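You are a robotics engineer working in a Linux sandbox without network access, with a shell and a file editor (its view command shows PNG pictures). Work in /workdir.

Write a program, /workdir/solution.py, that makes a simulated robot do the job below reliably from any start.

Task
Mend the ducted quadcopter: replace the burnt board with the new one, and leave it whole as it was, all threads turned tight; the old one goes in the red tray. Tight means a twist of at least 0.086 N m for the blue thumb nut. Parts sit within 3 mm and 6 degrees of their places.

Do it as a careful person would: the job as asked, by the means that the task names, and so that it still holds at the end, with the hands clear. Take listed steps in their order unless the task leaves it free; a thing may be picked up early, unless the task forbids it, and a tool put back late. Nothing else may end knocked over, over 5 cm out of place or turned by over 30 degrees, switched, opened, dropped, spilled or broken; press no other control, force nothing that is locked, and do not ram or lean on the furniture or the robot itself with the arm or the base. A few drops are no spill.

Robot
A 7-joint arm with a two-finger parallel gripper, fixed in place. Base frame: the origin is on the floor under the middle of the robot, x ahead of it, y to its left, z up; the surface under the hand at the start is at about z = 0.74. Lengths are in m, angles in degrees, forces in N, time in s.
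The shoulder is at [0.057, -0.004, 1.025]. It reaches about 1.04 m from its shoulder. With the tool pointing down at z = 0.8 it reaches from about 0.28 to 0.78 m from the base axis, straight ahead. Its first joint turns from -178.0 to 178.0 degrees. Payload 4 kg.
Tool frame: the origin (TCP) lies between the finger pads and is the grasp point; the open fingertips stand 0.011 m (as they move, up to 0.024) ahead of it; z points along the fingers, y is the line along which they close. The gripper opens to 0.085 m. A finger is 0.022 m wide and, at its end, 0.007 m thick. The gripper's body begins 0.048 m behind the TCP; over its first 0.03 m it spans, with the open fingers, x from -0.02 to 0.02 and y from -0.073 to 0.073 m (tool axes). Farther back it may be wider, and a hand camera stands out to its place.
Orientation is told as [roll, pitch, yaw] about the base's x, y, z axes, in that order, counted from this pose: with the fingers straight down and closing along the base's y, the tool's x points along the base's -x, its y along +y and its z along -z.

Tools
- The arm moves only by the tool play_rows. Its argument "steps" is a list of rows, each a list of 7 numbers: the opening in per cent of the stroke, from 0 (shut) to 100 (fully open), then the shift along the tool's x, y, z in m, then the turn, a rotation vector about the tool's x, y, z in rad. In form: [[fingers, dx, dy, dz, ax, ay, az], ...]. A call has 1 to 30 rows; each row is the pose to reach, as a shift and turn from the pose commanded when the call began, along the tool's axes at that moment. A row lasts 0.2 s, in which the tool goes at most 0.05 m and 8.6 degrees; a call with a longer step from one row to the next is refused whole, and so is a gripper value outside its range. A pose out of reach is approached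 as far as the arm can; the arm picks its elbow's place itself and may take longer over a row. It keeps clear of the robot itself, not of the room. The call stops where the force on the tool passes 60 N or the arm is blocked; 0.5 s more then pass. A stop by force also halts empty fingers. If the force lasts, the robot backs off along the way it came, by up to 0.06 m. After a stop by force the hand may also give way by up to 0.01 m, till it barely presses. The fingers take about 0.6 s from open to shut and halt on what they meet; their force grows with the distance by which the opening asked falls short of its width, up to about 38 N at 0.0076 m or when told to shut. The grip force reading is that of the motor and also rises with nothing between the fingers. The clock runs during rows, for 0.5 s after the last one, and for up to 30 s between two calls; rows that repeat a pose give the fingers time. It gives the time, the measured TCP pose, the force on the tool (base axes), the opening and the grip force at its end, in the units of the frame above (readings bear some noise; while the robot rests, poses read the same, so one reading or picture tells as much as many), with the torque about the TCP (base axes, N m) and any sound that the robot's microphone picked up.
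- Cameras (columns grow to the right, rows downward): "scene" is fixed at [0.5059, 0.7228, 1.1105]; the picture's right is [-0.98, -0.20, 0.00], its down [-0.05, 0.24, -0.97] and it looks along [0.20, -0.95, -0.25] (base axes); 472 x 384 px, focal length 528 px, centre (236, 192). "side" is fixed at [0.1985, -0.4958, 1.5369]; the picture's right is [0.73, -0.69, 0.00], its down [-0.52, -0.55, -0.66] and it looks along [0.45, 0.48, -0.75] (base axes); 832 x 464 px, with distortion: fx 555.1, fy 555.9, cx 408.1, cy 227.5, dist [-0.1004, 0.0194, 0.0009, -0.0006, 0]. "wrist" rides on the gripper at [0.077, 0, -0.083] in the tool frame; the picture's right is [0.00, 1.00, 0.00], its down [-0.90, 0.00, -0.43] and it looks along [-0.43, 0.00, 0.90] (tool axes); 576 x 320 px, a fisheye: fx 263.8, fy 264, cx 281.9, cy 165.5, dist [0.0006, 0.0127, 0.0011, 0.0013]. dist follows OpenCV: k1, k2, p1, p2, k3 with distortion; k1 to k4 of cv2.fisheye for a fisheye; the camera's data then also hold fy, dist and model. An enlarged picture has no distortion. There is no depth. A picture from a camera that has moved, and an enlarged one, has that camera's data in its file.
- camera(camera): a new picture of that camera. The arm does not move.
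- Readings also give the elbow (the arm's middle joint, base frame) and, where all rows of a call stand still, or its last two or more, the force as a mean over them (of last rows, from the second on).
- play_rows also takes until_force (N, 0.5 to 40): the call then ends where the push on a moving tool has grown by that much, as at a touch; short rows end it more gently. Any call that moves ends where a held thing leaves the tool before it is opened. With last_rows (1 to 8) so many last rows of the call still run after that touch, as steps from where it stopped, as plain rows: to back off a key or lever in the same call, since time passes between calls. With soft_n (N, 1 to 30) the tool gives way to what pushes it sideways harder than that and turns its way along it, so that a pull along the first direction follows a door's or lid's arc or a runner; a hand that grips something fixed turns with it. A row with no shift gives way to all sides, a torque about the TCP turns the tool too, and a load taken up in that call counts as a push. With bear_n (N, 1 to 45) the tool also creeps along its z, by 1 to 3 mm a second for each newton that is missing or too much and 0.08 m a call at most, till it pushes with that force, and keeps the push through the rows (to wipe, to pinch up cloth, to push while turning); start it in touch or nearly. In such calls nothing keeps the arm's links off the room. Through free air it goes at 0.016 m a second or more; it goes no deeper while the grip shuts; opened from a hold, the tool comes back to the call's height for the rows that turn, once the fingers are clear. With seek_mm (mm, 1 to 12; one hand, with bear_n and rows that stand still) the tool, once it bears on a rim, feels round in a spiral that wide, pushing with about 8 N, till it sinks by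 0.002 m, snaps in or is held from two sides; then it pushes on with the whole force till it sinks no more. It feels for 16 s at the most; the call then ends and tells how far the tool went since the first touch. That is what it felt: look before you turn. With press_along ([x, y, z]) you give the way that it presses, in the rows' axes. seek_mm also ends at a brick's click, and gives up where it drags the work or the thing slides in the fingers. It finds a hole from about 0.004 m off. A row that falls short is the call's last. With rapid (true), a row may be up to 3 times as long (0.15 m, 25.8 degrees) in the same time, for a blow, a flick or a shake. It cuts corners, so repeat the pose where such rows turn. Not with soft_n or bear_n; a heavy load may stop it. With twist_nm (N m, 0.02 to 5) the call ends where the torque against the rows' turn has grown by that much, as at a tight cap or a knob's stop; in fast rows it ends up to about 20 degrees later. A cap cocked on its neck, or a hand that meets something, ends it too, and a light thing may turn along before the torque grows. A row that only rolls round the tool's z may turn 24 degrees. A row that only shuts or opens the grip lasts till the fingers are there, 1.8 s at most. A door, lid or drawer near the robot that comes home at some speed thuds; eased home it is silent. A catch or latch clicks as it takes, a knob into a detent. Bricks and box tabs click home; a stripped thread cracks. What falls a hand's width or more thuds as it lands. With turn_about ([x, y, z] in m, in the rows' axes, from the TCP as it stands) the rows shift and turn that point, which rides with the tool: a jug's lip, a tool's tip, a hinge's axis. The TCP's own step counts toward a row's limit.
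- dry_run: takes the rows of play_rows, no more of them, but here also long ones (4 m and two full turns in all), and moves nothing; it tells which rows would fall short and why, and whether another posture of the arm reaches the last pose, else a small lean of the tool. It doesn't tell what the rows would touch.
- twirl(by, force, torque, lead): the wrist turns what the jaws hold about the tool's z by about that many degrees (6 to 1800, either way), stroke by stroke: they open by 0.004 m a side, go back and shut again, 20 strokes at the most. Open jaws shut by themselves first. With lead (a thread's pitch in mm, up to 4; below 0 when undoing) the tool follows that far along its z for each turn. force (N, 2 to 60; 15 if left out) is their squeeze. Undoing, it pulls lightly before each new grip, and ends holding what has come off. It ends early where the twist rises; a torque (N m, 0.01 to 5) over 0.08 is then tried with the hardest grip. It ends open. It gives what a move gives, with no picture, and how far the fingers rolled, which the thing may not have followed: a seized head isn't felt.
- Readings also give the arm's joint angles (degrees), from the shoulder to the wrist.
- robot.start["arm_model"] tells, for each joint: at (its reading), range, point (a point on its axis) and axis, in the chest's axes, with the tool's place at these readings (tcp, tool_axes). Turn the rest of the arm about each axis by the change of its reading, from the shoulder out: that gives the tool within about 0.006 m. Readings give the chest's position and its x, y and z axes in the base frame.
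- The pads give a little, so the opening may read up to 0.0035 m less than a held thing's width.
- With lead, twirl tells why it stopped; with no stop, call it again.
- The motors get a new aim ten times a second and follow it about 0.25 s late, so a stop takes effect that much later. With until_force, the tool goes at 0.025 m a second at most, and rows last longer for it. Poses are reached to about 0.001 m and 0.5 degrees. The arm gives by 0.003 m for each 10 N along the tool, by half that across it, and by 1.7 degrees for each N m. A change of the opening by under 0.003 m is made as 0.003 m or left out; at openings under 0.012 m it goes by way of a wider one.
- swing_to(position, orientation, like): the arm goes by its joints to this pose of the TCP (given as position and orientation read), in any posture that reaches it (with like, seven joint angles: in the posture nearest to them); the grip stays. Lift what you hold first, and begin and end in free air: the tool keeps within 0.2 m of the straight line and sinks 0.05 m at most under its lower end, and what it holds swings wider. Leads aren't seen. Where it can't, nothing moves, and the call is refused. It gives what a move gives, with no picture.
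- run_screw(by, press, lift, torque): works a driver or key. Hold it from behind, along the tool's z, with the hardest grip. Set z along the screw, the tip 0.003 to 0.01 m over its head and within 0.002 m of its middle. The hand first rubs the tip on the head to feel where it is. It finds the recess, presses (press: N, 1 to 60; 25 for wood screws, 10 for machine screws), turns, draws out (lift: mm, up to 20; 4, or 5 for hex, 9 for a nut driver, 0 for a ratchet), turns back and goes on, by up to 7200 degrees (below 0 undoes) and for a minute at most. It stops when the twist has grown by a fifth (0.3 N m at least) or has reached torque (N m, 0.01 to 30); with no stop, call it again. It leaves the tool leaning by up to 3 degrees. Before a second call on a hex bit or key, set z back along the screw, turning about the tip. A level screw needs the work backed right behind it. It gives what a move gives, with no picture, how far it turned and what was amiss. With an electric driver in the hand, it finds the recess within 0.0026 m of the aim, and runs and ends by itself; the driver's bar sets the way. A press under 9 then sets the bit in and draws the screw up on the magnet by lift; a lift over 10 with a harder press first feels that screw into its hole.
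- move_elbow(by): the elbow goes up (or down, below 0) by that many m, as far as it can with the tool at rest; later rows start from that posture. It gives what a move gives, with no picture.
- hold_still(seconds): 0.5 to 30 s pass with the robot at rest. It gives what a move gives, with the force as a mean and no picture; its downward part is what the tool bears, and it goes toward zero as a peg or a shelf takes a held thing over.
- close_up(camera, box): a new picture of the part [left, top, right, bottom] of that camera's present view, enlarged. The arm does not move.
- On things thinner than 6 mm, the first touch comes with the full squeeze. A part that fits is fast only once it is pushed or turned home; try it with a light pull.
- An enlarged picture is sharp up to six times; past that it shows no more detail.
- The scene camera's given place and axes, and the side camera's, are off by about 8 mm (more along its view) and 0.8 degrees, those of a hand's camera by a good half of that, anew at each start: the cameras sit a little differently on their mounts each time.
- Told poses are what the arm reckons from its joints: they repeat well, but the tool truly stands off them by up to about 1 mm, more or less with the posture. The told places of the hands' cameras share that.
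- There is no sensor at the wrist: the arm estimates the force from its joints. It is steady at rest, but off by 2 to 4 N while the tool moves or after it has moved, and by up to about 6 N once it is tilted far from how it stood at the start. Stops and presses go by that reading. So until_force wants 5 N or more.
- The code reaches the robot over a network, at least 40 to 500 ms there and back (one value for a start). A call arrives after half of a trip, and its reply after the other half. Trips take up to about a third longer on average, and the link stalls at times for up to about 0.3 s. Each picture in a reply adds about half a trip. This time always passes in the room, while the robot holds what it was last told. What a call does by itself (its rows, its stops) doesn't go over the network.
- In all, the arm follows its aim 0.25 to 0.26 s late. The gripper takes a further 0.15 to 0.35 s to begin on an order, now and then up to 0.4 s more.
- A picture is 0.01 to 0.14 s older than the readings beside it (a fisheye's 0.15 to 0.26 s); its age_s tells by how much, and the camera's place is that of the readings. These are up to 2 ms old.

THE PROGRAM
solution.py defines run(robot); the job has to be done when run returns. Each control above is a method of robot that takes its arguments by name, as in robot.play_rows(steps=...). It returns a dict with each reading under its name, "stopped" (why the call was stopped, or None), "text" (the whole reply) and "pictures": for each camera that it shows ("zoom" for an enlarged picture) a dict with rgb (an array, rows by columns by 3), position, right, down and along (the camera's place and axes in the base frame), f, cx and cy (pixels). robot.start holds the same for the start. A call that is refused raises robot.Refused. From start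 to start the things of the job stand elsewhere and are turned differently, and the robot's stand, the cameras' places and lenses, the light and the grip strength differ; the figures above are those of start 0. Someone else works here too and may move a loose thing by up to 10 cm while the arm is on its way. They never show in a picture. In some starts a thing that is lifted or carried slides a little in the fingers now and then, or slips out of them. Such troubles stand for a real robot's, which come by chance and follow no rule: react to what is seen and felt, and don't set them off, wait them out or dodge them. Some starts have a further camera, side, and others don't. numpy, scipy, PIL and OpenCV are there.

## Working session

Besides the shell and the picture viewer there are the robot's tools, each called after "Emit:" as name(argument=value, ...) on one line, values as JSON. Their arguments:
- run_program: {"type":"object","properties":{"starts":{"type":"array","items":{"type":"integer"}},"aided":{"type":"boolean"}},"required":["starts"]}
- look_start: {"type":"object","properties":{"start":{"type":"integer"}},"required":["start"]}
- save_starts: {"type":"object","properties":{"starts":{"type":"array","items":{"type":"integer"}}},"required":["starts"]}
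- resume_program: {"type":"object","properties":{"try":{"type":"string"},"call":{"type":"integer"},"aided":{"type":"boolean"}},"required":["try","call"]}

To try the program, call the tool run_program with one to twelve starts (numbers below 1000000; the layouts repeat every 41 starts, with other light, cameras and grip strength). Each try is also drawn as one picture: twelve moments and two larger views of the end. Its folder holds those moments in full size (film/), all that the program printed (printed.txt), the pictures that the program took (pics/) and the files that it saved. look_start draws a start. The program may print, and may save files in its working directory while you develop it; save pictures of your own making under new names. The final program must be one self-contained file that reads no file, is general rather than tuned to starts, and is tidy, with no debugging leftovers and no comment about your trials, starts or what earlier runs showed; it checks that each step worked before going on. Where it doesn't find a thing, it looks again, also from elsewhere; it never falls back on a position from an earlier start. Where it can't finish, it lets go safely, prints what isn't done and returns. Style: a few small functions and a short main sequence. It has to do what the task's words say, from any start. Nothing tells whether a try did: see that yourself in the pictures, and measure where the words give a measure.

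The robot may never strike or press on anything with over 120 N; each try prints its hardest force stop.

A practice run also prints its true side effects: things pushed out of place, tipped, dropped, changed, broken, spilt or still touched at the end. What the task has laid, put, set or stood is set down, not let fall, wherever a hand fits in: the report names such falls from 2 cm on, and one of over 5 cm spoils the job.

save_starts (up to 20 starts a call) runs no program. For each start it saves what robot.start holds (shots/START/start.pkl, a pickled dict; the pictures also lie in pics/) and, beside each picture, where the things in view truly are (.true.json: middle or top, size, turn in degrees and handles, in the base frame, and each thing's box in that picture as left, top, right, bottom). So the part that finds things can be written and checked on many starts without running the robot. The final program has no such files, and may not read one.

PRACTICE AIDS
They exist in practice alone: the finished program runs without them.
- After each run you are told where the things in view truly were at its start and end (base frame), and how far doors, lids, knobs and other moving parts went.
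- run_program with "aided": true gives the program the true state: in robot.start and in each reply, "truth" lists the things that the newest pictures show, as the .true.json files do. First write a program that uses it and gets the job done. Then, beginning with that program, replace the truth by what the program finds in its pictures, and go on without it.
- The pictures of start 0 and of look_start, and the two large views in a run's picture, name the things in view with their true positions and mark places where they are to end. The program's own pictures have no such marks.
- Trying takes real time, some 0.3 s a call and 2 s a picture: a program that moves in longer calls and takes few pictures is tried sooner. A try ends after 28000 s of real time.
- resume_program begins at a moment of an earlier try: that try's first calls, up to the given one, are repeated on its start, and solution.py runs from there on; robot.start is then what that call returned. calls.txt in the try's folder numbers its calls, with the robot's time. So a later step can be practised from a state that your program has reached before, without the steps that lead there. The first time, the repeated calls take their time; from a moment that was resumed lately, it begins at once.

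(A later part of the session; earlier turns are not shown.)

```bash
cd /workdir; ls; ls dev runs; cat dev/core.py
```

```text
dev
pics
runs
shots
solution.py
start0
dev:
ba.py
ba2.py
base.py
build.py
cal0.pkl
cal1.pkl
cal2.pkl
chk.py
core.py
e1.py
e2.py
e3.py
e4.py
e5.py
geo.py
hooks.py
mont.py
off.py

runs:
003_start0
004_start0
005_start0
006_start0
007_start0
008_start6
009_start0
010_start10
010_start12
010_start15
010_start16
010_start18
010_start19
010_start20
010_start26
010_start27
010_start4
010_start6
010_start9
"""Mends the ducted quadcopter: nut off, canopy off, boards swapped, canopy on, nut tight.

Lengths are in mm and angles in degrees; a pose is a 4 x 4 matrix.
The hand's frame lies at the TCP, with z up the arm and x toward the camera.
The drone's frame lies in the middle of its top plate, with x toward the tail.
A part's frame lies in the middle of its underside and, once fitted, runs as the drone's.
"""
from dataclasses import dataclass, field
from itertools import product

import cv2
import numpy as np
from numpy.lib.stride_tricks import sliding_window_view
from numpy.linalg import inv, norm
from scipy.ndimage import map_coordinates
from scipy.optimize import least_squares
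from scipy.spatial.transform import Rotation

TABLE = 740            # rough height of the table
STAND = 46.8           # the drone's plate over the table
CRUISE = 68            # the TCP over the plate while it travels
PITCH = 0.8            # of the nut's thread
TIGHT = 0.12           # N m
TOUCH = 7              # N
TRIES = 6
CELL = 3               # of the map of the table
MAP = np.arange(-900, 900, CELL)
LIGHT, WARM, COLD, TINT = range(4)


class Trouble(Exception):
    """A step did not work out."""


# ---------------------------------------------------------------- poses

def pose(x=0, y=0, z=0, roll=0, pitch=0, yaw=0):
    matrix = np.eye(4)
    matrix[:3, :3] = Rotation.from_euler('xyz', [roll, pitch, yaw], degrees=True).as_matrix()
    matrix[:3, 3] = x, y, z
    return matrix


def numbers(frame):
    return np.r_[frame[:3, 3], Rotation.from_matrix(frame[:3, :3]).as_euler('xyz', degrees=True)]


def placed(frame, points):
    return points @ frame[:3, :3].T + frame[:3, 3]


def raised(frame, by):
    return pose(z=by) @ frame


def heading(frame):
    return np.degrees(np.arctan2(frame[1, 0], frame[0, 0]))


def bearing(frame):
    return np.degrees(np.arctan2(frame[1, 3], frame[0, 3]))


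def tilt(frame):
    return np.degrees(np.arccos(np.clip(frame[2, 2], -1, 1)))


def level(frame):
    return pose(*frame[:3, 3], yaw=heading(frame))


def twist(hand):
    """How far the wrist is rolled from 'camera outward'; the joint ends near 180."""
    return heading(pose(yaw=-bearing(hand)) @ hand)


def gap(one, other):
    """Distance and angle between two poses."""
    change = inv(one) @ other
    return norm(change[:3, 3]), np.degrees(Rotation.from_matrix(change[:3, :3]).magnitude())


def between(start, goal, share):
    """A pose on the way, which runs round the robot and never past the wrist's end."""
    ends = [np.r_[bearing(end), numbers(pose(yaw=-bearing(end)) @ end)] for end in (start, goal)]
    around, *rest = ends[0] + share * (ends[1] - ends[0])
    return pose(yaw=around) @ pose(*rest)


# ---------------------------------------------------------------- what things look like
# An outline has a row for each edge point: x, y, z, the outward normal, the colour layer that
# is higher on the inside, the height of a wall of that colour below it, and a group number.

def ring(x, y, z, radius, layer, count=16, wall=0):
    """The rim of a disc or, with a radius below 0, of a hole."""
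    angles = (np.arange(count) + 0.5) * 2 * np.pi / count
    return [[x + radius * np.cos(a), y + radius * np.sin(a), z,
             np.cos(a), np.sin(a), layer, wall] for a in angles]


def path(corners, z, layer, count=8, wall=0):
    """Straight edges through corners, listed anticlockwise."""
    rows = []
    for start, end in zip(np.array(corners[:-1]), np.array(corners[1:])):
        dx, dy = (end - start) / norm(end - start)
        rows += [[*point, z, dy, -dx, layer, wall]
                 for point in np.linspace(start, end, count + 2)[1:-1]]
    return rows


def mirrored(rows):
    return rows + (np.array(rows) * [1, -1, 1, 1, -1, 1, 1]).tolist()


def box(x, y, half_x, half_y):
    return [(x + a * half_x, y + b * half_y)
            for a, b in ((1, 1), (-1, 1), (-1, -1), (1, -1), (1, 1))]


def outline(*groups):
    return np.array([[*row, number] for number, rows in enumerate(groups) for row in rows])


CORNERS = np.array(list(product((-1, 1), repeat=2)))
DUCTS = 56 * CORNERS
FRAME = outline(sum((ring(*duct + 4.5 * corner, 0.5, 1.3, LIGHT, 8)
                     for duct in DUCTS for corner in CORNERS), [])
                + ring(-74, 0, 1.2, 2.65, LIGHT) + ring(76, 0, 1.2, 2.65, LIGHT))
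NUT = outline(ring(0, 0, 14, 8.15, COLD, 40), ring(0, 0, 14, -3.13, COLD, 24))
SHELL = (mirrored(path([(71.1, 0), (71.1, 9.1)], 3, TINT, 4, wall=3)
                  + path([(71, 9.1), (31, 9.1)], 3, TINT, 12, wall=3)
                  + path([(28.9, 11), (28.9, 25)], 22.4, TINT, 6, wall=22.4)
                  + path([(18, 25.6), (0, 25.6)], 26.5, TINT, 4, wall=26.5)
                  + path([(2, 25.6), (-16, 25.6)], 27.6, TINT, 4, wall=27.6)
                  + path([(-28.9, 25), (-28.9, 14)], 22.4, TINT, 6, wall=22.4)
                  + path([(-32, 12.1), (-44, 12.1)], 20.4, TINT, 6, wall=17)
                  + path([(-52, 9.1), (-65.2, 9.1), (-65.2, 0)], 3, TINT, 4, wall=3)))
CANOPY = outline(SHELL + ring(62, 0, 3, -2.9, TINT, 12, wall=3)
                 + ring(-58, 0, 3, -2.4, TINT, 8, wall=3))
WHOLE = outline(SHELL, ring(62, 0, 17, 8.15, COLD, 24))
GROMMETS = sum((ring(*15.25 * corner, 9, radius, WARM, 12)
                for corner in CORNERS for radius in (3.85, -1.9)), [])
ARROW = path([(-18.95, 0), (-9.3, -7.28), (-9.3, 7.28), (-18.95, 0)], 7, LIGHT)
BOARD = GROMMETS + path(box(0, 0, 20, 20), 7, COLD)
WHITE_PLUG = path(box(15.8, 0, 2.1, 7), 9, LIGHT, 5)
TRAY = outline(path(box(0, 0, 50, 60), 25, TINT, 12, wall=25))


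@dataclass(eq=False)
class Part:
    name: str
    outline: np.ndarray
    hue: float
    area: float                  # of that hue, seen from above
    radius: float
    headings: range              # that look different
    width: float = 0             # between the jaws
    tips: float = 0              # the fingertips over the underside, when held
    turns: tuple = ()            # headings of the hand that can hold it
    leeway: float = 0            # how far off its middle it may be held for fitting
    place: np.ndarray = field(default_factory=pose)
    pins: float = 12.3           # what it has to clear on its way into place
    unlike: np.ndarray = None    # an outline that its double has and it has not
    pose: np.ndarray = None      # where it was last seen
    held: np.ndarray = None      # its pose in the hand


# ---------------------------------------------------------------- pictures

def project(lens, points):
    """Pixels of points that are given in the camera's frame."""
    x, y, z = np.moveaxis(points, -1, 0)
    scale = 1 / np.maximum(z, 1)
    if lens.get('model') == 'fisheye':
        off_axis = np.hypot(x, y) + 1e-9
        angle = np.arctan2(off_axis, z)
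        scale = angle * np.polyval([*lens['dist'][::-1], 1], angle ** 2) / off_axis
    return np.stack([lens['cx'] + lens['f'] * scale * x,
                     lens['cy'] + lens.get('fy', lens['f']) * scale * y], -1)


def silhouette(shape, frame, eye):
    """Points and normals of an outline; a wall that faces the eye shows its foot."""
    normals = shape[:, 3:5] @ frame[:3, :2].T
    points = placed(frame, shape[:, :3])
    facing = ((eye - points) * normals).sum(1) > 0
    return points - np.outer(facing * shape[:, 6], frame[:3, 2]), normals


class View:
    """A picture of the hand camera and the pose that the hand had."""

    def __init__(self, picture, hand, mount):
        self.lens, self.hand, self.camera = picture, hand, hand @ mount
        self.rgb = picture['rgb'].astype(np.float32) / 255
        soft = cv2.GaussianBlur(self.rgb, (0, 0), 1)
        warm = soft[..., 0] - soft[..., 2]
        self.layers = np.dstack([soft.min(2), warm, -warm, warm / (soft.sum(2) + 0.3)])

    def pixels(self, points):
        return project(self.lens, placed(inv(self.camera), points))

    def from_above(self, image, xs, ys, z):
        """The image laid out on a level grid, indexed by x and y."""
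        grid = np.stack(np.broadcast_arrays(xs[:, None], ys, z), -1)
        return cv2.remap(image, self.pixels(grid).astype(np.float32), None, cv2.INTER_LINEAR)

    def edges(self, shape, frame, reach):
        """Seeks each edge point across its edge. Gives which are found and a function
        that tells by how many mm the outline misses them when it has another pose."""
        eye = self.camera[:3, 3]
        points, normals = silhouette(shape, frame, eye)
        at = self.pixels(points)
        along = self.pixels(points + 0.1 * np.cross(frame[:3, 2], normals)) - at
        across = along[:, ::-1] * [1, -1] / norm(along, axis=1, keepdims=True)
        across *= np.sign(((self.pixels(points + 0.1 * normals) - at) * across).sum(1))[:, None]
        pixel = np.median(0.1 / norm(along, axis=1))
        span = max(2, round(reach / pixel))
        u, v = (at + np.arange(-span - 1, span + 2)[:, None, None] * across).T
        layer = np.broadcast_to(shape[:, 5:6], u.shape)
        profile = map_coordinates(self.layers, [v, u, layer], order=1, cval=np.nan)
        drop = np.nan_to_num(profile[:, :-2] - profile[:, 2:])
        best = drop[:, 1:-1].argmax(1) + 1
        before, peak, after = (drop[np.arange(len(shape)), best + k] for k in (-1, 0, 1))
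        found = peak > np.maximum(0.025, np.maximum(before, after))
        offset = best - span + 0.5 * (before - after) / np.minimum(before - 2 * peak + after, -1e-6)
        seen, local = at + offset[:, None] * across, placed(inv(frame), points)
        return found, lambda other: (
            pixel * ((self.pixels(placed(other, local)) - seen) * across).sum(1)[found])


def score(shape, found):
    """The share of edge points found, in the group that has the least."""
    return min(found[shape[:, 7] == group].mean() for group in set(shape[:, 7]))


def fit(view, shape, guess, slack=(3, 3, 3, 4, 4, 4)):
    """Moves an outline onto the picture's edges; gives its pose and its score."""
    change = np.zeros(6)
    for reach in (3, 2, 1.2, 0.6, 0.6):
        found, misses = view.edges(shape, guess @ pose(*change * slack), reach)
        change = least_squares(lambda c: np.r_[misses(guess @ pose(*c * slack)), 0.2 * c], change,
                               loss='cauchy', f_scale=reach / 4, max_nfev=12).x
    return guess @ pose(*change * slack), score(shape, found)


def best_fit(view, shape, guesses):
    return max((fit(view, shape, guess) for guess in guesses), key=lambda result: result[1])


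def search(view, shape, guess, headings, span=30):
    """Slides and turns an outline over the picture; gives the likeliest poses."""
    eye, height = view.camera[:3, 3], guess[2, 3] + shape[:, 2].mean()
    half = int(span + 1.5 * norm(shape[:, :2], axis=1).max())
    steps = np.arange(-half, half + 0.5, 0.5)
    flat = view.from_above(view.layers, guess[0, 3] + steps, guess[1, 3] + steps, height)
    slope = np.stack(np.gradient(cv2.GaussianBlur(flat, (0, 0), 1.6)[::2, ::2], axis=(0, 1)))
    slope /= norm(slope, axis=0) + 0.03
    windows = sliding_window_view(slope.transpose(3, 0, 1, 2).copy(), (2 * span + 1,) * 2, (2, 3))
    groups = shape[:, 7].astype(int)
    weights = -1 / np.sqrt(np.bincount(groups))[groups, None]
    matches = []
    for yaw in headings:
        turned = guess @ pose(yaw=yaw)
        points, normals = silhouette(shape, turned, eye)
        points = eye + (points - eye) * (height - eye[2]) / (points[:, 2:] - eye[2])
        cells = np.rint(points[:, :2] - guess[:2, 3]).astype(int) + half - span
        i, j = cells.clip(0, 2 * (half - span)).T
        match = np.tensordot((normals[:, :2] * weights).astype(np.float32),
                             windows[shape[:, 5].astype(int), :, i, j], 2)
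        x, y = np.unravel_index(match.argmax(), match.shape)
        matches.append((match.max(), pose(x - span, y - span) @ turned))
    peaks = [match for k, match in enumerate(matches)
             if match[0] >= max(matches[k - 1][0], matches[(k + 1) % len(matches)][0])]
    return [frame for _, frame in sorted(peaks, key=lambda match: -match[0])[:4]]


def colours(view, z):
    """Hue, saturation and value on the map of the table, for things at height z."""
    return cv2.split(cv2.cvtColor(view.from_above(view.rgb, MAP, MAP, z), cv2.COLOR_RGB2HSV))


def blobs(view, part, z):
    """Places within reach that have the part's colour and about its size, likeliest first."""
    hue, saturation, value = colours(view, z + part.outline[:, 2].mean())
    mask = (abs((hue - part.hue + 180) % 360 - 180) < 14) & (saturation > 0.25) & (value > 0.25)
    mask = cv2.morphologyEx(mask.astype(np.uint8), cv2.MORPH_CLOSE, np.ones((5, 5)))
    _, _, stats, middles = cv2.connectedComponentsWithStats(mask)
    misfits = abs(np.log(stats[:, cv2.CC_STAT_AREA] * CELL ** 2 / part.area))
    places = MAP[0] + CELL * middles[:, ::-1]
    sideways = abs(view.pixels(np.insert(places, 2, z, axis=1))[:, 0] - view.lens['cx'])
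    return [pose(*places[i], z, yaw=bearing(pose(*places[i]))) for i in misfits.argsort()
            if misfits[i] < 2 and 280 < norm(places[i]) < 880 and sideways[i] < 220][:6]


# ---------------------------------------------------------------- the arm

def fingertips(opening):
    """How far the fingertips stand below the TCP."""
    return np.interp(opening, [0, 17, 40.5, 51, 64, 85], [24, 24.3, 22.5, 20.9, 18, 11.1])


def hand_points(opening):
    """Corners of the fingers, knuckles, body and camera in the hand's frame."""
    inner = opening / 2
    corners = [(11, inner, 0), (11, inner + 7, 0), (11, inner + 13, 7), (14, inner + 31, 42),
               (19, 67, 95)]
    points = [(a * x, b * y, z) for x, y, z in corners for a in (-1, 0, 1) for b in (-1, 1)]
    points += [(x, y, 100) for x in (-53, 97) for y in (-22, 22)]
    return np.array(points) - [0, 0, fingertips(opening)]


def spare_reach(hand):
    return 735 - norm(placed(hand, np.array([0, 0, 309.5])) - [60, 0, 1025])


class Arm:
    def __init__(self, robot):
        self.robot, self.opening, self.holding = robot, 85, False
        self.read(robot.start)
        self.lens = lens = robot.start['pictures']['wrist']
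        camera = pose(*1000 * np.array(lens['position']))
        axes = np.c_[lens['right'], lens['down'], lens['along']]
        camera[:3, :3] = Rotation.from_matrix(axes).as_matrix()
        self.mount = inv(self.hand) @ camera

    def read(self, reply):
        self.hand = pose(*1000 * np.array(reply['position']), *reply['orientation']) @ pose(yaw=180)
        self.width, self.stopped = 1000 * reply['grip_width'], reply['stopped'] or ''
< truncated lines 377-449 >
..., 0, 3), pins=9)
        self.tray = Part('tray', TRAY, 358, 13000, 78, range(-90, 90, 3))

    @property
    def table(self):
        return TABLE if self.drone is None else self.drone[2, 3] - STAND

    def aloft(self, hand):
        """That pose of the hand, drawn back along the fingers to the travelling height."""
        return hand @ pose(z=max(0, self.table + STAND + CRUISE - hand[2, 3]) / hand[2, 2])

    def travel(self, goal):
        for stop in (self.aloft(self.arm.hand), self.aloft(goal), goal):
            if max(gap(self.arm.hand, stop)) > 2:
                self.arm.move(stop)


def look(arm, shape, frame, margin):
    points = placed(frame, shape[:, :3])
    return arm.close_up(np.vstack([points + [*margin * corner, 0] for corner in CORNERS]))


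def recognise(view, part, guesses, enough=0.5):
    """Notes the part's pose if it shows at one of the guesses."""
    frame, quality = best_fit(view, part.outline, guesses)
    if quality < enough:
        return False
    if part.unlike is not None and view.edges(part.unlike, frame, 0.6)[0].mean() > 0.5:
        return False
    part.pose = frame
    return True


def spot(arm, part, guess):
    """Looks for the part round a rough place, at any heading."""
    view = look(arm, part.outline[:1] * 0, guess, part.radius + 25)
    return recognise(view, part, search(view, part.outline, guess, part.headings))


def see(arm, part):
    """Looks whether the part is still about where it was, and takes its pose anew."""
    return recognise(look(arm, part.outline, part.pose, 8), part, [part.pose], 0.45)


def lookout(around, radius):
    return pose(yaw=around) @ pose(radius, 0, TABLE + 300, pitch=-15)


def survey(job):
    """A wide picture; what it shows of bare table goes into the map."""
    view = job.arm.picture()
    _, saturation, value = colours(view, job.table)
    job.bare |= (saturation < 0.2) & (value > 0.65 * np.percentile(value[value > 0], 90))
    return view


def locate(job, part):
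    """Seeks a part from where the hand is, and then from several places high up."""
    for stop in [None, *product((0, 20, -20), (600, 480))]:
        if stop:
            job.travel(lookout(bearing(job.drone) + stop[0], stop[1]))
        view = survey(job)
        if any(spot(job.arm, part, guess) for guess in blobs(view, part, job.table)):
            return
    raise Trouble(f'the {part.name} is nowhere to be seen')


def seek_frame(arm, guess):
    """The frame's pose from the heads of its screws, or None if they do not show."""
    view = look(arm, FRAME, guess, 15)
    frame, quality = best_fit(view, FRAME, search(view, FRAME, guess, range(-4, 5), 15))
    return frame if quality > 0.6 else None


def find_drone(job):
    arm, first = job.arm, bearing(job.arm.hand)
    whole = Part('quadcopter', WHOLE, 22, 4000, 72, range(0, 360, 3))
    arm.swing(lookout(first, 500))
    for around in first + np.array([0, 30, -30, 60, -60, 100, -100]):
        arm.move(lookout(np.clip(around, -170, 170), 500))
        for guess in blobs(survey(job), whole, TABLE + STAND):
            if spot(arm, whole, guess) and (frame := seek_frame(arm, whole.pose)) is not None:
                job.drone = level(frame)
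                return
    raise Trouble('the quadcopter is nowhere to be seen')


def see_drone(job):
    """Takes the drone's pose anew from where the hand is; the arm errs with its posture."""
    view = look(job.arm, FRAME, job.drone, 8)
    frame, quality = fit(view, FRAME, job.drone, (2, 2, 1, 0.05, 0.05, 1))
    if quality < 0.25:
        raise Trouble('the frame does not show')
    job.drone = level(frame)


def calibrate(job):
    """Finds how the camera sits on the hand, from views all round and a touch on the canopy."""
    arm, sightings = job.arm, []
    for x, y, yaw in ((0, -15, 80), (0, 15, -80), (-60, 0, 0), (-10, 0, 0)):
        job.travel(job.drone @ pose(x, y, CRUISE + 10, yaw=yaw))
        if (frame := seek_frame(arm, job.drone)) is not None:
            sightings.append((arm.hand, inv(arm.hand @ arm.mount) @ frame))
    if len(sightings) < 3:
        raise Trouble('the frame does not show')

    def unpack(c):
        return arm.mount @ pose(*c[:6]), job.drone @ pose(*c[6:9], yaw=c[9])

    def misses(c):
        mount, drone = unpack(c)
        errors = [numbers(inv(drone) @ hand @ mount @ seen) for hand, seen in sightings]
        return np.r_[np.ravel(errors * np.array([1, 1, 1, 1, 1, 2])), c[:6] * np.repeat([0.03, 0.2], 3)]

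    arm.mount, job.drone = unpack(least_squares(misses, np.zeros(10), loss='soft_l1').x)
    arm.grip(12)
    roof = job.drone @ pose(z=30 + fingertips(12))
    job.travel(raised(roof, 20))
    if not arm.feel(raised(roof, -20), 1.5):
        raise Trouble('the fingers did not meet the canopy')
    error = arm.hand[2, 3] - roof[2, 3]
    arm.mount, job.drone = raised(arm.mount, error), raised(job.drone, error)
    arm.move(job.aloft(arm.hand))
    arm.grip(85)
    for part in (job.nut, job.canopy, job.old):
        part.pose = job.drone @ part.place


def get_bearings(job):
    find_drone(job)
    job.travel(lookout(bearing(job.drone), 600))
    locate(job, job.new)
    locate(job, job.tray)
    job.travel(lookout(bearing(job.drone), 450))
    survey(job)
    calibrate(job)


# ---------------------------------------------------------------- picking up and setting down

def clearance(job, part, points):
    """How near points come to the ducts, the leaflet behind the tail, or other parts."""
    x, y, z = placed(inv(job.drone), points).T
    leaflet = max(100, (inv(job.drone) @ part.pose)[0, 3] + 32) + 0.55 * (z + STAND)
    gaps = [leaflet - x] + [np.maximum(np.hypot(x - a, y - b) - 47, z) for a, b in DUCTS]
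    for other in (job.tray, job.nut, job.canopy, job.new):
        if other is not part:
            local, size = placed(inv(other.pose), points), abs(other.outline[:, :3]).max(0)
            gaps.append((abs(local) - size).max(1))
    return np.min(gaps)


def fittable(job, part, held):
    """Whether a part that is held like this can go straight into its place."""
    hand = job.drone @ part.place @ inv(held)
    return abs(held[0, 3]) < part.leeway and tilt(held) < 4 and abs(twist(hand)) < 135


def choose_grasp(job, part, shunned):
    """The hand's pose in the part's frame: clear of other things, within reach, and plain."""
    points, options = hand_points(part.width + 8), []
    offsets = (0, 7, -7, 14, -14) if part.radius > 20 else (0,)
    for turn, offset, lean in product(part.turns, offsets, (0, 9, -9, 18, -18)):
        tips = pose(offset, 0, part.tips + 11 * abs(np.sin(np.radians(lean))), pitch=lean)
        grasp = pose(yaw=turn) @ tips @ pose(z=fingertips(part.width))
        grasp[2, 3] += max(0, job.table + 1.5 - placed(part.pose @ grasp, points)[:, 2].min())
        hand = part.pose @ grasp
        way = np.vstack([placed(hand @ pose(z=back), points) for back in (0, 15, 30, 45)])
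        cost = (3 * max(0, 6 - clearance(job, part, way))
                + 3 * max(0, 8 - spare_reach(job.aloft(hand))) + 3 * max(0, abs(twist(hand)) - 150)
                + 0.3 * abs(offset) + 0.3 * abs(lean) + 0.01 * abs(turn) + grasp[2, 3]
                + 4 * (not fittable(job, part, inv(grasp))) + 10 * shunned.count(turn % 180))
        options.append((cost, turn, grasp))
    return min(options, key=lambda option: option[0])[1:]


def check_grip(job, part):
    """Takes the part's pose in the hand anew; it may have slid."""
    arm = job.arm
    expected = arm.hand @ part.held
    view = look(arm, part.outline, expected, 10)
    if not (recognise(view, part, [expected], 0.45) or recognise(
            view, part, search(view, part.outline, expected, [0], 15), 0.4)):
        raise Trouble(f'the {part.name} does not sit well in the fingers')
    part.held = inv(arm.hand) @ part.pose


def pick_up(job, part):
    arm, shunned = job.arm, []
    for _ in range(TRIES):
        turn, grasp = choose_grasp(job, part, shunned)
        job.travel(job.aloft(part.pose @ grasp))
        arm.grip(part.width + 8)
        if not see(arm, part):
            locate(job, part)
            continue
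        arm.feel(part.pose @ grasp @ pose(z=30 - part.tips + 6 * (part is job.canopy)), 5)
        if not see(arm, part):
            continue
        arm.feel(part.pose @ grasp @ pose(z=12), 5)
        arm.feel(part.pose @ grasp)
        if gap(arm.hand, part.pose @ grasp)[0] > 3:
            shunned.append(turn % 180)
            continue
        arm.grip(0)
        if abs(arm.width - part.width) < 2.5:
            arm.holding, part.held = True, inv(arm.hand) @ part.pose
            arm.move(raised(arm.hand, 16), 3)
            check_grip(job, part)
            return
        arm.grip(part.width + 12)
    raise Trouble(f'the {part.name} cannot be gripped')


def release(job, part):
    job.arm.grip(part.width + 8)
    part.pose, part.held = job.arm.hand @ part.held, None
    job.arm.move(job.aloft(job.arm.hand), 15)


def over(part, spot):
    """The hand's pose that stands the held part on a spot; the spot's heading is the hand's."""
    return spot @ pose(yaw=heading(part.held)) @ inv(part.held)


def set_down(job, part, spot):
    """Lowers the part till it stands and lets go; keeps hold if something is in the way."""
    job.travel(job.aloft(over(part, spot)))
    job.arm.feel(raised(over(part, spot), 12), 5)
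    check_grip(job, part)
    job.arm.feel(raised(over(part, spot), -3), 1.5)
    if job.arm.hand[2, 3] - over(part, spot)[2, 3] > 3:
        return False
    release(job, part)
    return True


def park(job, part):
    """Stands the held part on bare table between the robot and the drone."""
    x, y = np.meshgrid(MAP, MAP, indexing='ij')
    room = CELL * cv2.distanceTransform(job.bare.astype(np.uint8), cv2.DIST_L2, 5)
    taken = [(job.drone, 125)] + [(other.pose, other.radius + 15) for other in
                                  (job.tray, job.nut, job.canopy, job.new) if other is not part]
    nose = (job.drone @ pose(-150))[:3, 3]
    for _ in range(3):
        for frame, radius in taken:
            room = np.minimum(room, np.hypot(x - frame[0, 3], y - frame[1, 3]) - radius)
        cost = (np.hypot(x - nose[0], y - nose[1]) + 20 * np.maximum(0, part.radius + 25 - room)
                + 20 * np.maximum(0, abs(np.hypot(x, y) - 520) - 150))
        spot = pose(x.flat[cost.argmin()], y.flat[cost.argmin()], job.table)
        if set_down(job, part, spot @ pose(yaw=bearing(spot) - heading(part.held) / 2)):
            return
        taken.append((spot, part.radius + 30))
    raise Trouble(f'there is no room for the {part.name}')


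def lay_in_tray(job, part):
    for _ in range(3):
        job.travel(job.aloft(over(part, job.tray.pose)))
        if not see(job.arm, job.tray):
            locate(job, job.tray)
        elif set_down(job, part, pose(*job.tray.pose[:2, 3], job.table + 3, yaw=heading(job.tray.pose))):
            return
    raise Trouble(f'the {part.name} does not go into the tray')


# ---------------------------------------------------------------- taking apart and fitting

def insert(job, part, depth=0):
    """Lines the held part up with its place and lowers it to that height over it."""
    arm = job.arm

    def goal(height):
        return raised(job.drone @ part.place @ inv(part.held), height)

    job.travel(job.aloft(goal(0)))
    for _ in range(3):
        arm.move(goal(part.pins + 7), 8)
        check_grip(job, part)
        see_drone(job)
        if not fittable(job, part, part.held):
            break
        arm.move(goal(part.pins + 2), 2)
        arm.feel(goal(depth - 2), 1)
        if arm.hand[2, 3] < goal(depth + 1)[2, 3]:
            return
    raise Trouble(f'the {part.name} does not go into its place')


def in_place(job, part):
    see_drone(job)
    home = part.pose = job.drone @ part.place
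    if not see(job.arm, part):
        return False
    return gap(home, part.pose)[0] < 1.5 and gap(home, part.pose)[1] < 4


def take_for_fitting(job, part):
    pick_up(job, part)
    if not fittable(job, part, part.held):
        park(job, part)
        pick_up(job, part)


def fit_part(job, part):
    take_for_fitting(job, part)
    insert(job, part)
    release(job, part)
    if not in_place(job, part):
        raise Trouble(f'the {part.name} does not sit in its place')


def turn_nut(job, way, sign, **limit):
    """Twirls till the tool's reply holds the sign that is waited for."""
    for _ in range(4):
        job.arm.call('twirl', by=1440 * way, lead=PITCH * way, force=25, **limit)
        if sign in job.arm.stopped:
            return
    raise Trouble('the nut does not follow its thread')


def remove_nut(job):
    arm, nut = job.arm, job.nut
    if gap(nut.pose, job.drone @ nut.place)[0] > 8:
        return
    grasp = pose(z=nut.tips + fingertips(nut.width))
    job.travel(job.aloft(nut.pose @ grasp))
    arm.grip(nut.width + 10)
    arm.feel(nut.pose @ grasp @ pose(z=16), 5)
    see_drone(job)
    arm.feel(job.drone @ nut.place @ grasp)
    turn_nut(job, -1, 'come off')
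    arm.grip(0)
    arm.holding, nut.held = True, inv(grasp)
    nut.pose = raised(nut.pose, 16)
    arm.move(raised(arm.hand, 16), 3)
    park(job, nut)


def remove_canopy(job):
    pick_up(job, job.canopy)
    park(job, job.canopy)


def remove_old_board(job):
    pick_up(job, job.old)
    lay_in_tray(job, job.old)


def fit_new_board(job):
    fit_part(job, job.new)


def fit_canopy(job):
    fit_part(job, job.canopy)


def tighten_nut(job):
    arm, nut = job.arm, job.nut
    take_for_fitting(job, nut)
    insert(job, nut, 5.5)
    arm.holding = False
    turn_nut(job, 1, 'torque asked for', torque=TIGHT)
    release(job, nut)
    job.travel(job.aloft(job.drone @ nut.place))
    if not in_place(job, nut):
        raise Trouble('the nut does not sit on the canopy')


def let_go(job):
    """Sets down whatever is held and brings the hand clear."""
    arm = job.arm
    for part in (job.nut, job.canopy, job.old, job.new):
        if part.held is not None and arm.holding:
            park(job, part)
        part.held = None
    arm.grip(min(85, arm.width + 8))
    arm.move(job.aloft(arm.hand))


def persist(job, step):
    """Does a step, and does it again after a mishap."""
    for _ in range(TRIES):
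        try:
            return step(job)
        except Trouble as trouble:
            print(f'{step.__name__}: {trouble}')
            let_go(job)
    raise Trouble('too many mishaps')


STEPS = [get_bearings, remove_nut, remove_canopy, remove_old_board,
         fit_new_board, fit_canopy, tighten_nut]


def run(robot):
    job, to_do = Job(robot), list(STEPS)
    try:
        while to_do:
            persist(job, to_do[0])
            to_do.pop(0)
        job.arm.move(lookout(bearing(job.drone), 500))
        print('The quadcopter is mended.')
    except (Trouble, robot.Refused) as trouble:
        print(f'Stopped: {trouble}. Not done:', ', '.join(step.__name__ for step in to_do))
```

```bash
cd /workdir; cat dev/hooks.py; cat dev/build.py; cat dev/off.py; cat dev/mont.py
```

```text
# ================= development hooks =================
import pickle as _pk, time as _tm, traceback as _tb
from PIL import Image as _Im
_LOG = open('log.txt', 'w', buffering=1); _print = print
def print(*a, **k):
    k.pop('file', None); _print(*a, file=_LOG, **k)
    if a and isinstance(a[0], str) and not a[0].startswith((' ', '=')): _print(f"[#{_S['calls']}]", *a)
np.set_printoptions(precision=2, suppress=True, linewidth=170)
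_S = dict(n=0, calls=0, truth=None, job=None, views=[], clock=0)
def _rel(T):
    j = _S['job']
    return numbers(T if j is None or j.drone is None else inv(j.drone) @ T)
class _Proxy:
    def __init__(s, r): s.r = r; s.start = r.start; s.Refused = r.Refused
    def __getattr__(s, name):
        def f(**k):
            r = getattr(s.r, name)(**k); _S['calls'] += 1
            if r.get('truth'): _S['truth'] = r['truth']
            if 'position' in r:
                H = pose(*1000 * np.array(r['position']), *r['orientation']) @ pose(yaw=180)
                ex = {a: b for a, b in k.items() if a not in ('steps', 'position', 'orientation', 'like')}
                if 'steps' in k: ex['n'] = len(k['steps']); ex['g'] = round(k['steps'][0][0] * .85)
                print(f"  #{_S['calls']} t{r['clock']:.0f} {name} {ex} -> {_rel(H)} F{r['force']} w{r['grip_width']*1000:.1f} j7 {r['joint angles'][6]:.0f}")
                known = ('clock','position','orientation','force','wrist_torque','grip_width','gripper_force','joint','elbow','chest','mean force')
                for l in r['text'].split('\n'):
                    if l and not l.startswith(known): print('      >', l[:200])
            else:
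                _S['n'] = _S['calls']
            return r
        return f
_View_init = View.__init__
def _vi(s, picture, hand, mount):
    _View_init(s, picture, hand, mount); s.n = _S['n']
    if SAVE: _pk.dump(dict(picture={k: v for k, v in picture.items() if k != 'rgb'}, jpg=cv2.imencode('.png', picture['rgb'])[1], hand=hand, mount=mount, truth=_S['truth'], drone=None if _S['job'] is None else _S['job'].drone), open(f'v{s.n:03d}.pkl', 'wb'))
View.__init__ = _vi
_fit = fit
def fit(view, shape, guess, *a):
    T, q = _fit(view, shape, guess, *a)
    found, misses = view.edges(shape, T, 0.6); m = misses(T)
    print(f"    fit v{view.n} n{len(shape)} q{q:.2f} {[round(float(found[shape[:,7]==g].mean()),2) for g in sorted(set(shape[:,7]))]} res{np.median(abs(m)) if len(m) else 0:.3f} at {_rel(T)} moved {numbers(inv(guess) @ T)}")
    if SAVE and q >= getattr(view, 'best', 0):
        view.best = q; im = view.lens['rgb'].copy()
        for p, o in zip(view.pixels(silhouette(shape, T, view.camera[:3, 3])[0]), found):
            if abs(p).max() < 5000: cv2.circle(im, (int(round(p[0])), int(round(p[1]))), 1, (0, 255, 0) if o else (255, 0, 255), -1)
        _Im.fromarray(im).save(f'o{view.n:03d}.jpg', quality=88)
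    return T, q
_recognise = recognise
def recognise(view, part, *a, **k):
    ok = _recognise(view, part, *a, **k)
    t = [t for t in _S['truth'] or [] if t['name'].endswith(part.name)]
    print(f"   {part.name} {'seen' if ok else 'NOT seen'}", numbers(part.pose) if ok else '', {k: t[0].get(k) for k in ('centre', 'top', 'yaw', 'tilt', 'foot_top_z') if k in t[0]} if t else '')
    return ok
_check_grip = check_grip
def check_grip(job, part):
    b = part.held; _check_grip(job, part); print('   held', numbers(part.held), 'was', numbers(b))
_calibrate = calibrate
def calibrate(job):
    m = job.arm.mount; _calibrate(job); print('   mount change', numbers(inv(m) @ job.arm.mount), 'drone', numbers(job.drone))
_choose = choose_grasp
def choose_grasp(job, part, sh):
    t, g = _choose(job, part, sh); h = part.pose @ g
    print('   grasp', part.name, numbers(g), 'clear %.1f reach %.1f twist %.0f' % (clearance(job, part, placed(h, hand_points(part.width + 8))), spare_reach(job.aloft(h)), twist(h)))
    return t, g
_Job_init = Job.__init__
def _ji(s, robot):
    _Job_init(s, robot); _S['job'] = s
    if STATE:
        import base64, zlib
        st = _pk.loads(zlib.decompress(base64.b64decode(STATE))); s.arm.mount = st['mount']; s.drone = st['drone']; s.bare = st['bare']; s.arm.opening = st['opening']; _S['calls'] = st['calls']
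        for k, v in st['parts'].items(): getattr(s, k).pose = v
        s.arm.lens = dict(st['lens'], rgb=np.zeros((320, 576, 3), np.uint8))
Job.__init__ = _ji
_persist = persist
def persist(job, step):
    print('=====', step.__name__, 'after call', _S['calls'], 'cpu %.0f' % _tm.process_time())
    _pk.dump(dict(mount=job.arm.mount, drone=job.drone, bare=job.bare, opening=job.arm.opening, calls=_S['calls'], lens={k: v for k, v in job.arm.lens.items() if k != 'rgb'},
                  parts={k: getattr(job, k).pose for k in ('old', 'new', 'canopy', 'nut', 'tray')}), open(f'state_{step.__name__}.pkl', 'wb'))
    return _persist(job, step)
_run = run
def run(robot):
    names = [s.__name__ for s in STEPS]
    STEPS[:] = STEPS[names.index(FIRST) if FIRST else 0: names.index(LAST) + 1 if LAST else None]
    p = _Proxy(robot)
    if STATE and 'wrist' not in robot.start.get('pictures', {}):
        p.start = dict(robot.start, pictures=dict(wrist=dict(position=[0, 0, 0], right=[1, 0, 0], down=[0, 1, 0], along=[0, 0, 1])))
    try: _run(p)
    except Exception: print(_tb.format_exc())
"""python3 dev/build.py [clean] [last=STEP] [from=RUN_DIR:STEP] [save=0] [extra=FILE]"""
import sys, base64, zlib, pickle
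a = dict(x.split('=') if '=' in x else (x, 1) for x in sys.argv[1:])
src = open('/workdir/dev/core.py').read()
if 'clean' not in a:
    st = first = None
    if 'from' in a:
        d, first = a['from'].split(':'); raw = open(f'{d}/state_{first}.pkl', 'rb').read()
        st = base64.b64encode(zlib.compress(raw)).decode(); print('resume at call', pickle.loads(raw)['calls'])
    src += f"\nSAVE = {a.get('save', 1)}\nSTATE = {st!r}\nFIRST = {first!r}\nLAST = {a.get('last')!r}\n" + open('/workdir/dev/hooks.py').read()
    if 'extra' in a: src += open(a['extra']).read()
open('/workdir/solution.py', 'w').write(src); compile(src, 'solution.py', 'exec')
import sys, glob, pickle, json; sys.path.insert(0,'/workdir/dev')
from core import *
import core
from PIL import Image
np.set_printoptions(precision=2, suppress=True, linewidth=170)
def load(f):
    d=pickle.load(open(f,'rb')); v=View(dict(d['picture'],rgb=cv2.imdecode(d['jpg'],1)),d['hand'],d['mount']); v.truth=d['truth']; v.drone=d['drone']; v.file=f; return v
def loadpng(f):
    d=json.load(open(f[:-4]+'.json')); d['rgb']=np.array(Image.open(f).convert('RGB'))
    T=pose(*1000*np.array(d['position'])); T[:3,:3]=Rotation.from_matrix(np.c_[d['right'],d['down'],d['along']]).as_matrix()
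    v=View(d,T,np.eye(4)); v.file=f; return v
def overlay(v,shape,T,name=None,k=2,reach=0.6):
    im=cv2.resize(v.lens['rgb'],None,fx=k,fy=k); found,_=v.edges(shape,T,reach)
    for p,o in zip(v.pixels(silhouette(shape,T,v.camera[:3,3])[0]),found):
        if abs(p).max()<5000: cv2.circle(im,tuple(int(round(x)) for x in (p+.5)*k-.5),2,(0,255,0) if o else (255,0,255),-1)
    if name: Image.fromarray(im).save(name)
    return im
class FakeRobot:
    start=pickle.load(open('/workdir/shots/0/start.pkl','rb'))
import sys, numpy as np
from PIL import Image, ImageDraw
def mont(files, out, cols=3, size=576):
    ims=[]
    for f in files:
        im=Image.open(f).convert('RGB'); s=size/max(im.size); im=im.resize((int(im.size[0]*s),int(im.size[1]*s)),Image.LANCZOS)
        ImageDraw.Draw(im).text((4,4),'/'.join(f.split('/')[-3:]).replace('/pics',''),fill=(0,255,0)); ims.append(im)
    h=max(i.size[1] for i in ims); rows=(len(ims)+cols-1)//cols
    g=Image.new('RGB',(cols*size,rows*h))
    for k,i in enumerate(ims): g.paste(i,((k%cols)*size,(k//cols)*h))
    g.save(out)
if __name__=='__main__':
    mont(sys.argv[4:], sys.argv[1], int(sys.argv[2]), int(sys.argv[3]))
```

```bash
cd /workdir; sed -n 290,400p dev/core.py
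```

```text
    places = MAP[0] + CELL * middles[:, ::-1]
    sideways = abs(view.pixels(np.insert(places, 2, z, axis=1))[:, 0] - view.lens['cx'])
    return [pose(*places[i], z, yaw=bearing(pose(*places[i]))) for i in misfits.argsort()
            if misfits[i] < 2 and 280 < norm(places[i]) < 880 and sideways[i] < 220][:6]


# ---------------------------------------------------------------- the arm

def fingertips(opening):
    """How far the fingertips stand below the TCP."""
    return np.interp(opening, [0, 17, 40.5, 51, 64, 85], [24, 24.3, 22.5, 20.9, 18, 11.1])


def hand_points(opening):
    """Corners of the fingers, knuckles, body and camera in the hand's frame."""
    inner = opening / 2
    corners = [(11, inner, 0), (11, inner + 7, 0), (11, inner + 13, 7), (14, inner + 31, 42),
               (19, 67, 95)]
    points = [(a * x, b * y, z) for x, y, z in corners for a in (-1, 0, 1) for b in (-1, 1)]
    points += [(x, y, 100) for x in (-53, 97) for y in (-22, 22)]
    return np.array(points) - [0, 0, fingertips(opening)]


def spare_reach(hand):
    return 735 - norm(placed(hand, np.array([0, 0, 309.5])) - [60, 0, 1025])


class Arm:
    def __init__(self, robot):
        self.robot, self.opening, self.holding = robot, 85, False
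        self.read(robot.start)
        self.lens = lens = robot.start['pictures']['wrist']
        camera = pose(*1000 * np.array(lens['position']))
        axes = np.c_[lens['right'], lens['down'], lens['along']]
        camera[:3, :3] = Rotation.from_matrix(axes).as_matrix()
        self.mount = inv(self.hand) @ camera

    def read(self, reply):
        self.hand = pose(*1000 * np.array(reply['position']), *reply['orientation']) @ pose(yaw=180)
        self.width, self.stopped = 1000 * reply['grip_width'], reply['stopped'] or ''

    def call(self, name, **arguments):
        self.read(getattr(self.robot, name)(**arguments))

    def swing(self, goal):
        """Brings the arm to a pose with its elbow up and its wrist unwound."""
        *position, roll, pitch, yaw = numbers(goal @ pose(yaw=180))
        self.call('swing_to', position=[float(p / 1000) for p in position],
                  orientation=[float(roll), float(pitch), float(yaw)],
                  like=[float(bearing(goal)), 25, 0, 80, 0, 75, 0])

    def move(self, goal, step=30, **guard):
        """Goes to a pose; with a guard, tells whether it touched something on the way."""
        while True:
            way = [between(self.hand, goal, share) for share in np.linspace(0, 1, 9)]
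            length, angle = 8 * np.max([gap(*pair) for pair in zip(way, way[1:])], axis=0)
            count = int(max(length / step, angle / 7.5)) + 1
            rows = []
            for k in range(min(count, 22)):
                change = inv(self.hand) @ between(self.hand, goal, (k + 1) / count)
                turn = Rotation.from_matrix(change[:3, :3]).as_rotvec()
                row = np.r_[change[:3, 3] / 1000, turn] * [1, -1, -1, 1, -1, -1]
                rows.append([self.opening / 0.85, *row.tolist()])
            expected = self.hand @ change
            self.call('play_rows', steps=rows, **guard)
            if self.holding and self.width < 5:
                self.holding = False
                raise Trouble('the part slipped out of the fingers')
            if self.stopped and not guard:
                raise Trouble(self.stopped)
            if not self.stopped and gap(self.hand, expected)[0] > 8:
                raise Trouble('the arm fell short of its goal')
            if self.stopped or count == len(rows):
                return bool(self.stopped)

    def feel(self, goal, step=2, force=TOUCH):
        return self.move(goal, step, until_force=force)

    def grip(self, opening):
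        self.opening, self.holding = opening, False
        self.call('play_rows', steps=[[opening / 0.85, 0, 0, 0, 0, 0, 0]] * 4)

    def picture(self):
        return View(self.robot.camera(camera='wrist')['pictures']['wrist'], self.hand, self.mount)

    def close_up(self, points):
        """An enlarged picture of as much of these points as is in view."""
        pixels = project(self.lens, placed(inv(self.hand @ self.mount), points))
        size = self.lens['rgb'].shape[1::-1]
        middle = np.clip((pixels.max(0) + pixels.min(0)) / 2, 0, size)
        half = np.maximum(np.ptp(pixels, axis=0) / 2 + 4, 40)
        corners = np.clip([middle - half, middle + half], 0, size).astype(int)
        reply = self.robot.close_up(camera='wrist', box=corners.ravel().tolist())
        return View(reply['pictures']['zoom'], self.hand, self.mount)


# ---------------------------------------------------------------- finding things

class Job:
    """The arm, the parts and what is known of where they are."""

    def __init__(self, robot):
        self.arm = Arm(robot)
        self.drone = None
        self.bare = np.zeros((len(MAP), len(MAP)), bool)
        board = dict(hue=226, area=1200, radius=29, headings=range(0, 360, 5), width=40, tips=1,
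                     turns=(0, 90, -90, 180), leeway=8)
        self.old = Part('burnt board', outline(BOARD, ARROW), unlike=outline(WHITE_PLUG), **board)
        self.new = Part('new board', outline(BOARD, ARROW, WHITE_PLUG), **board)
        self.canopy = Part('canopy', CANOPY, 22, 4000, 72, range(0, 360, 3), width=50.6, tips=4,
                           turns=(0, 180), leeway=10)
```

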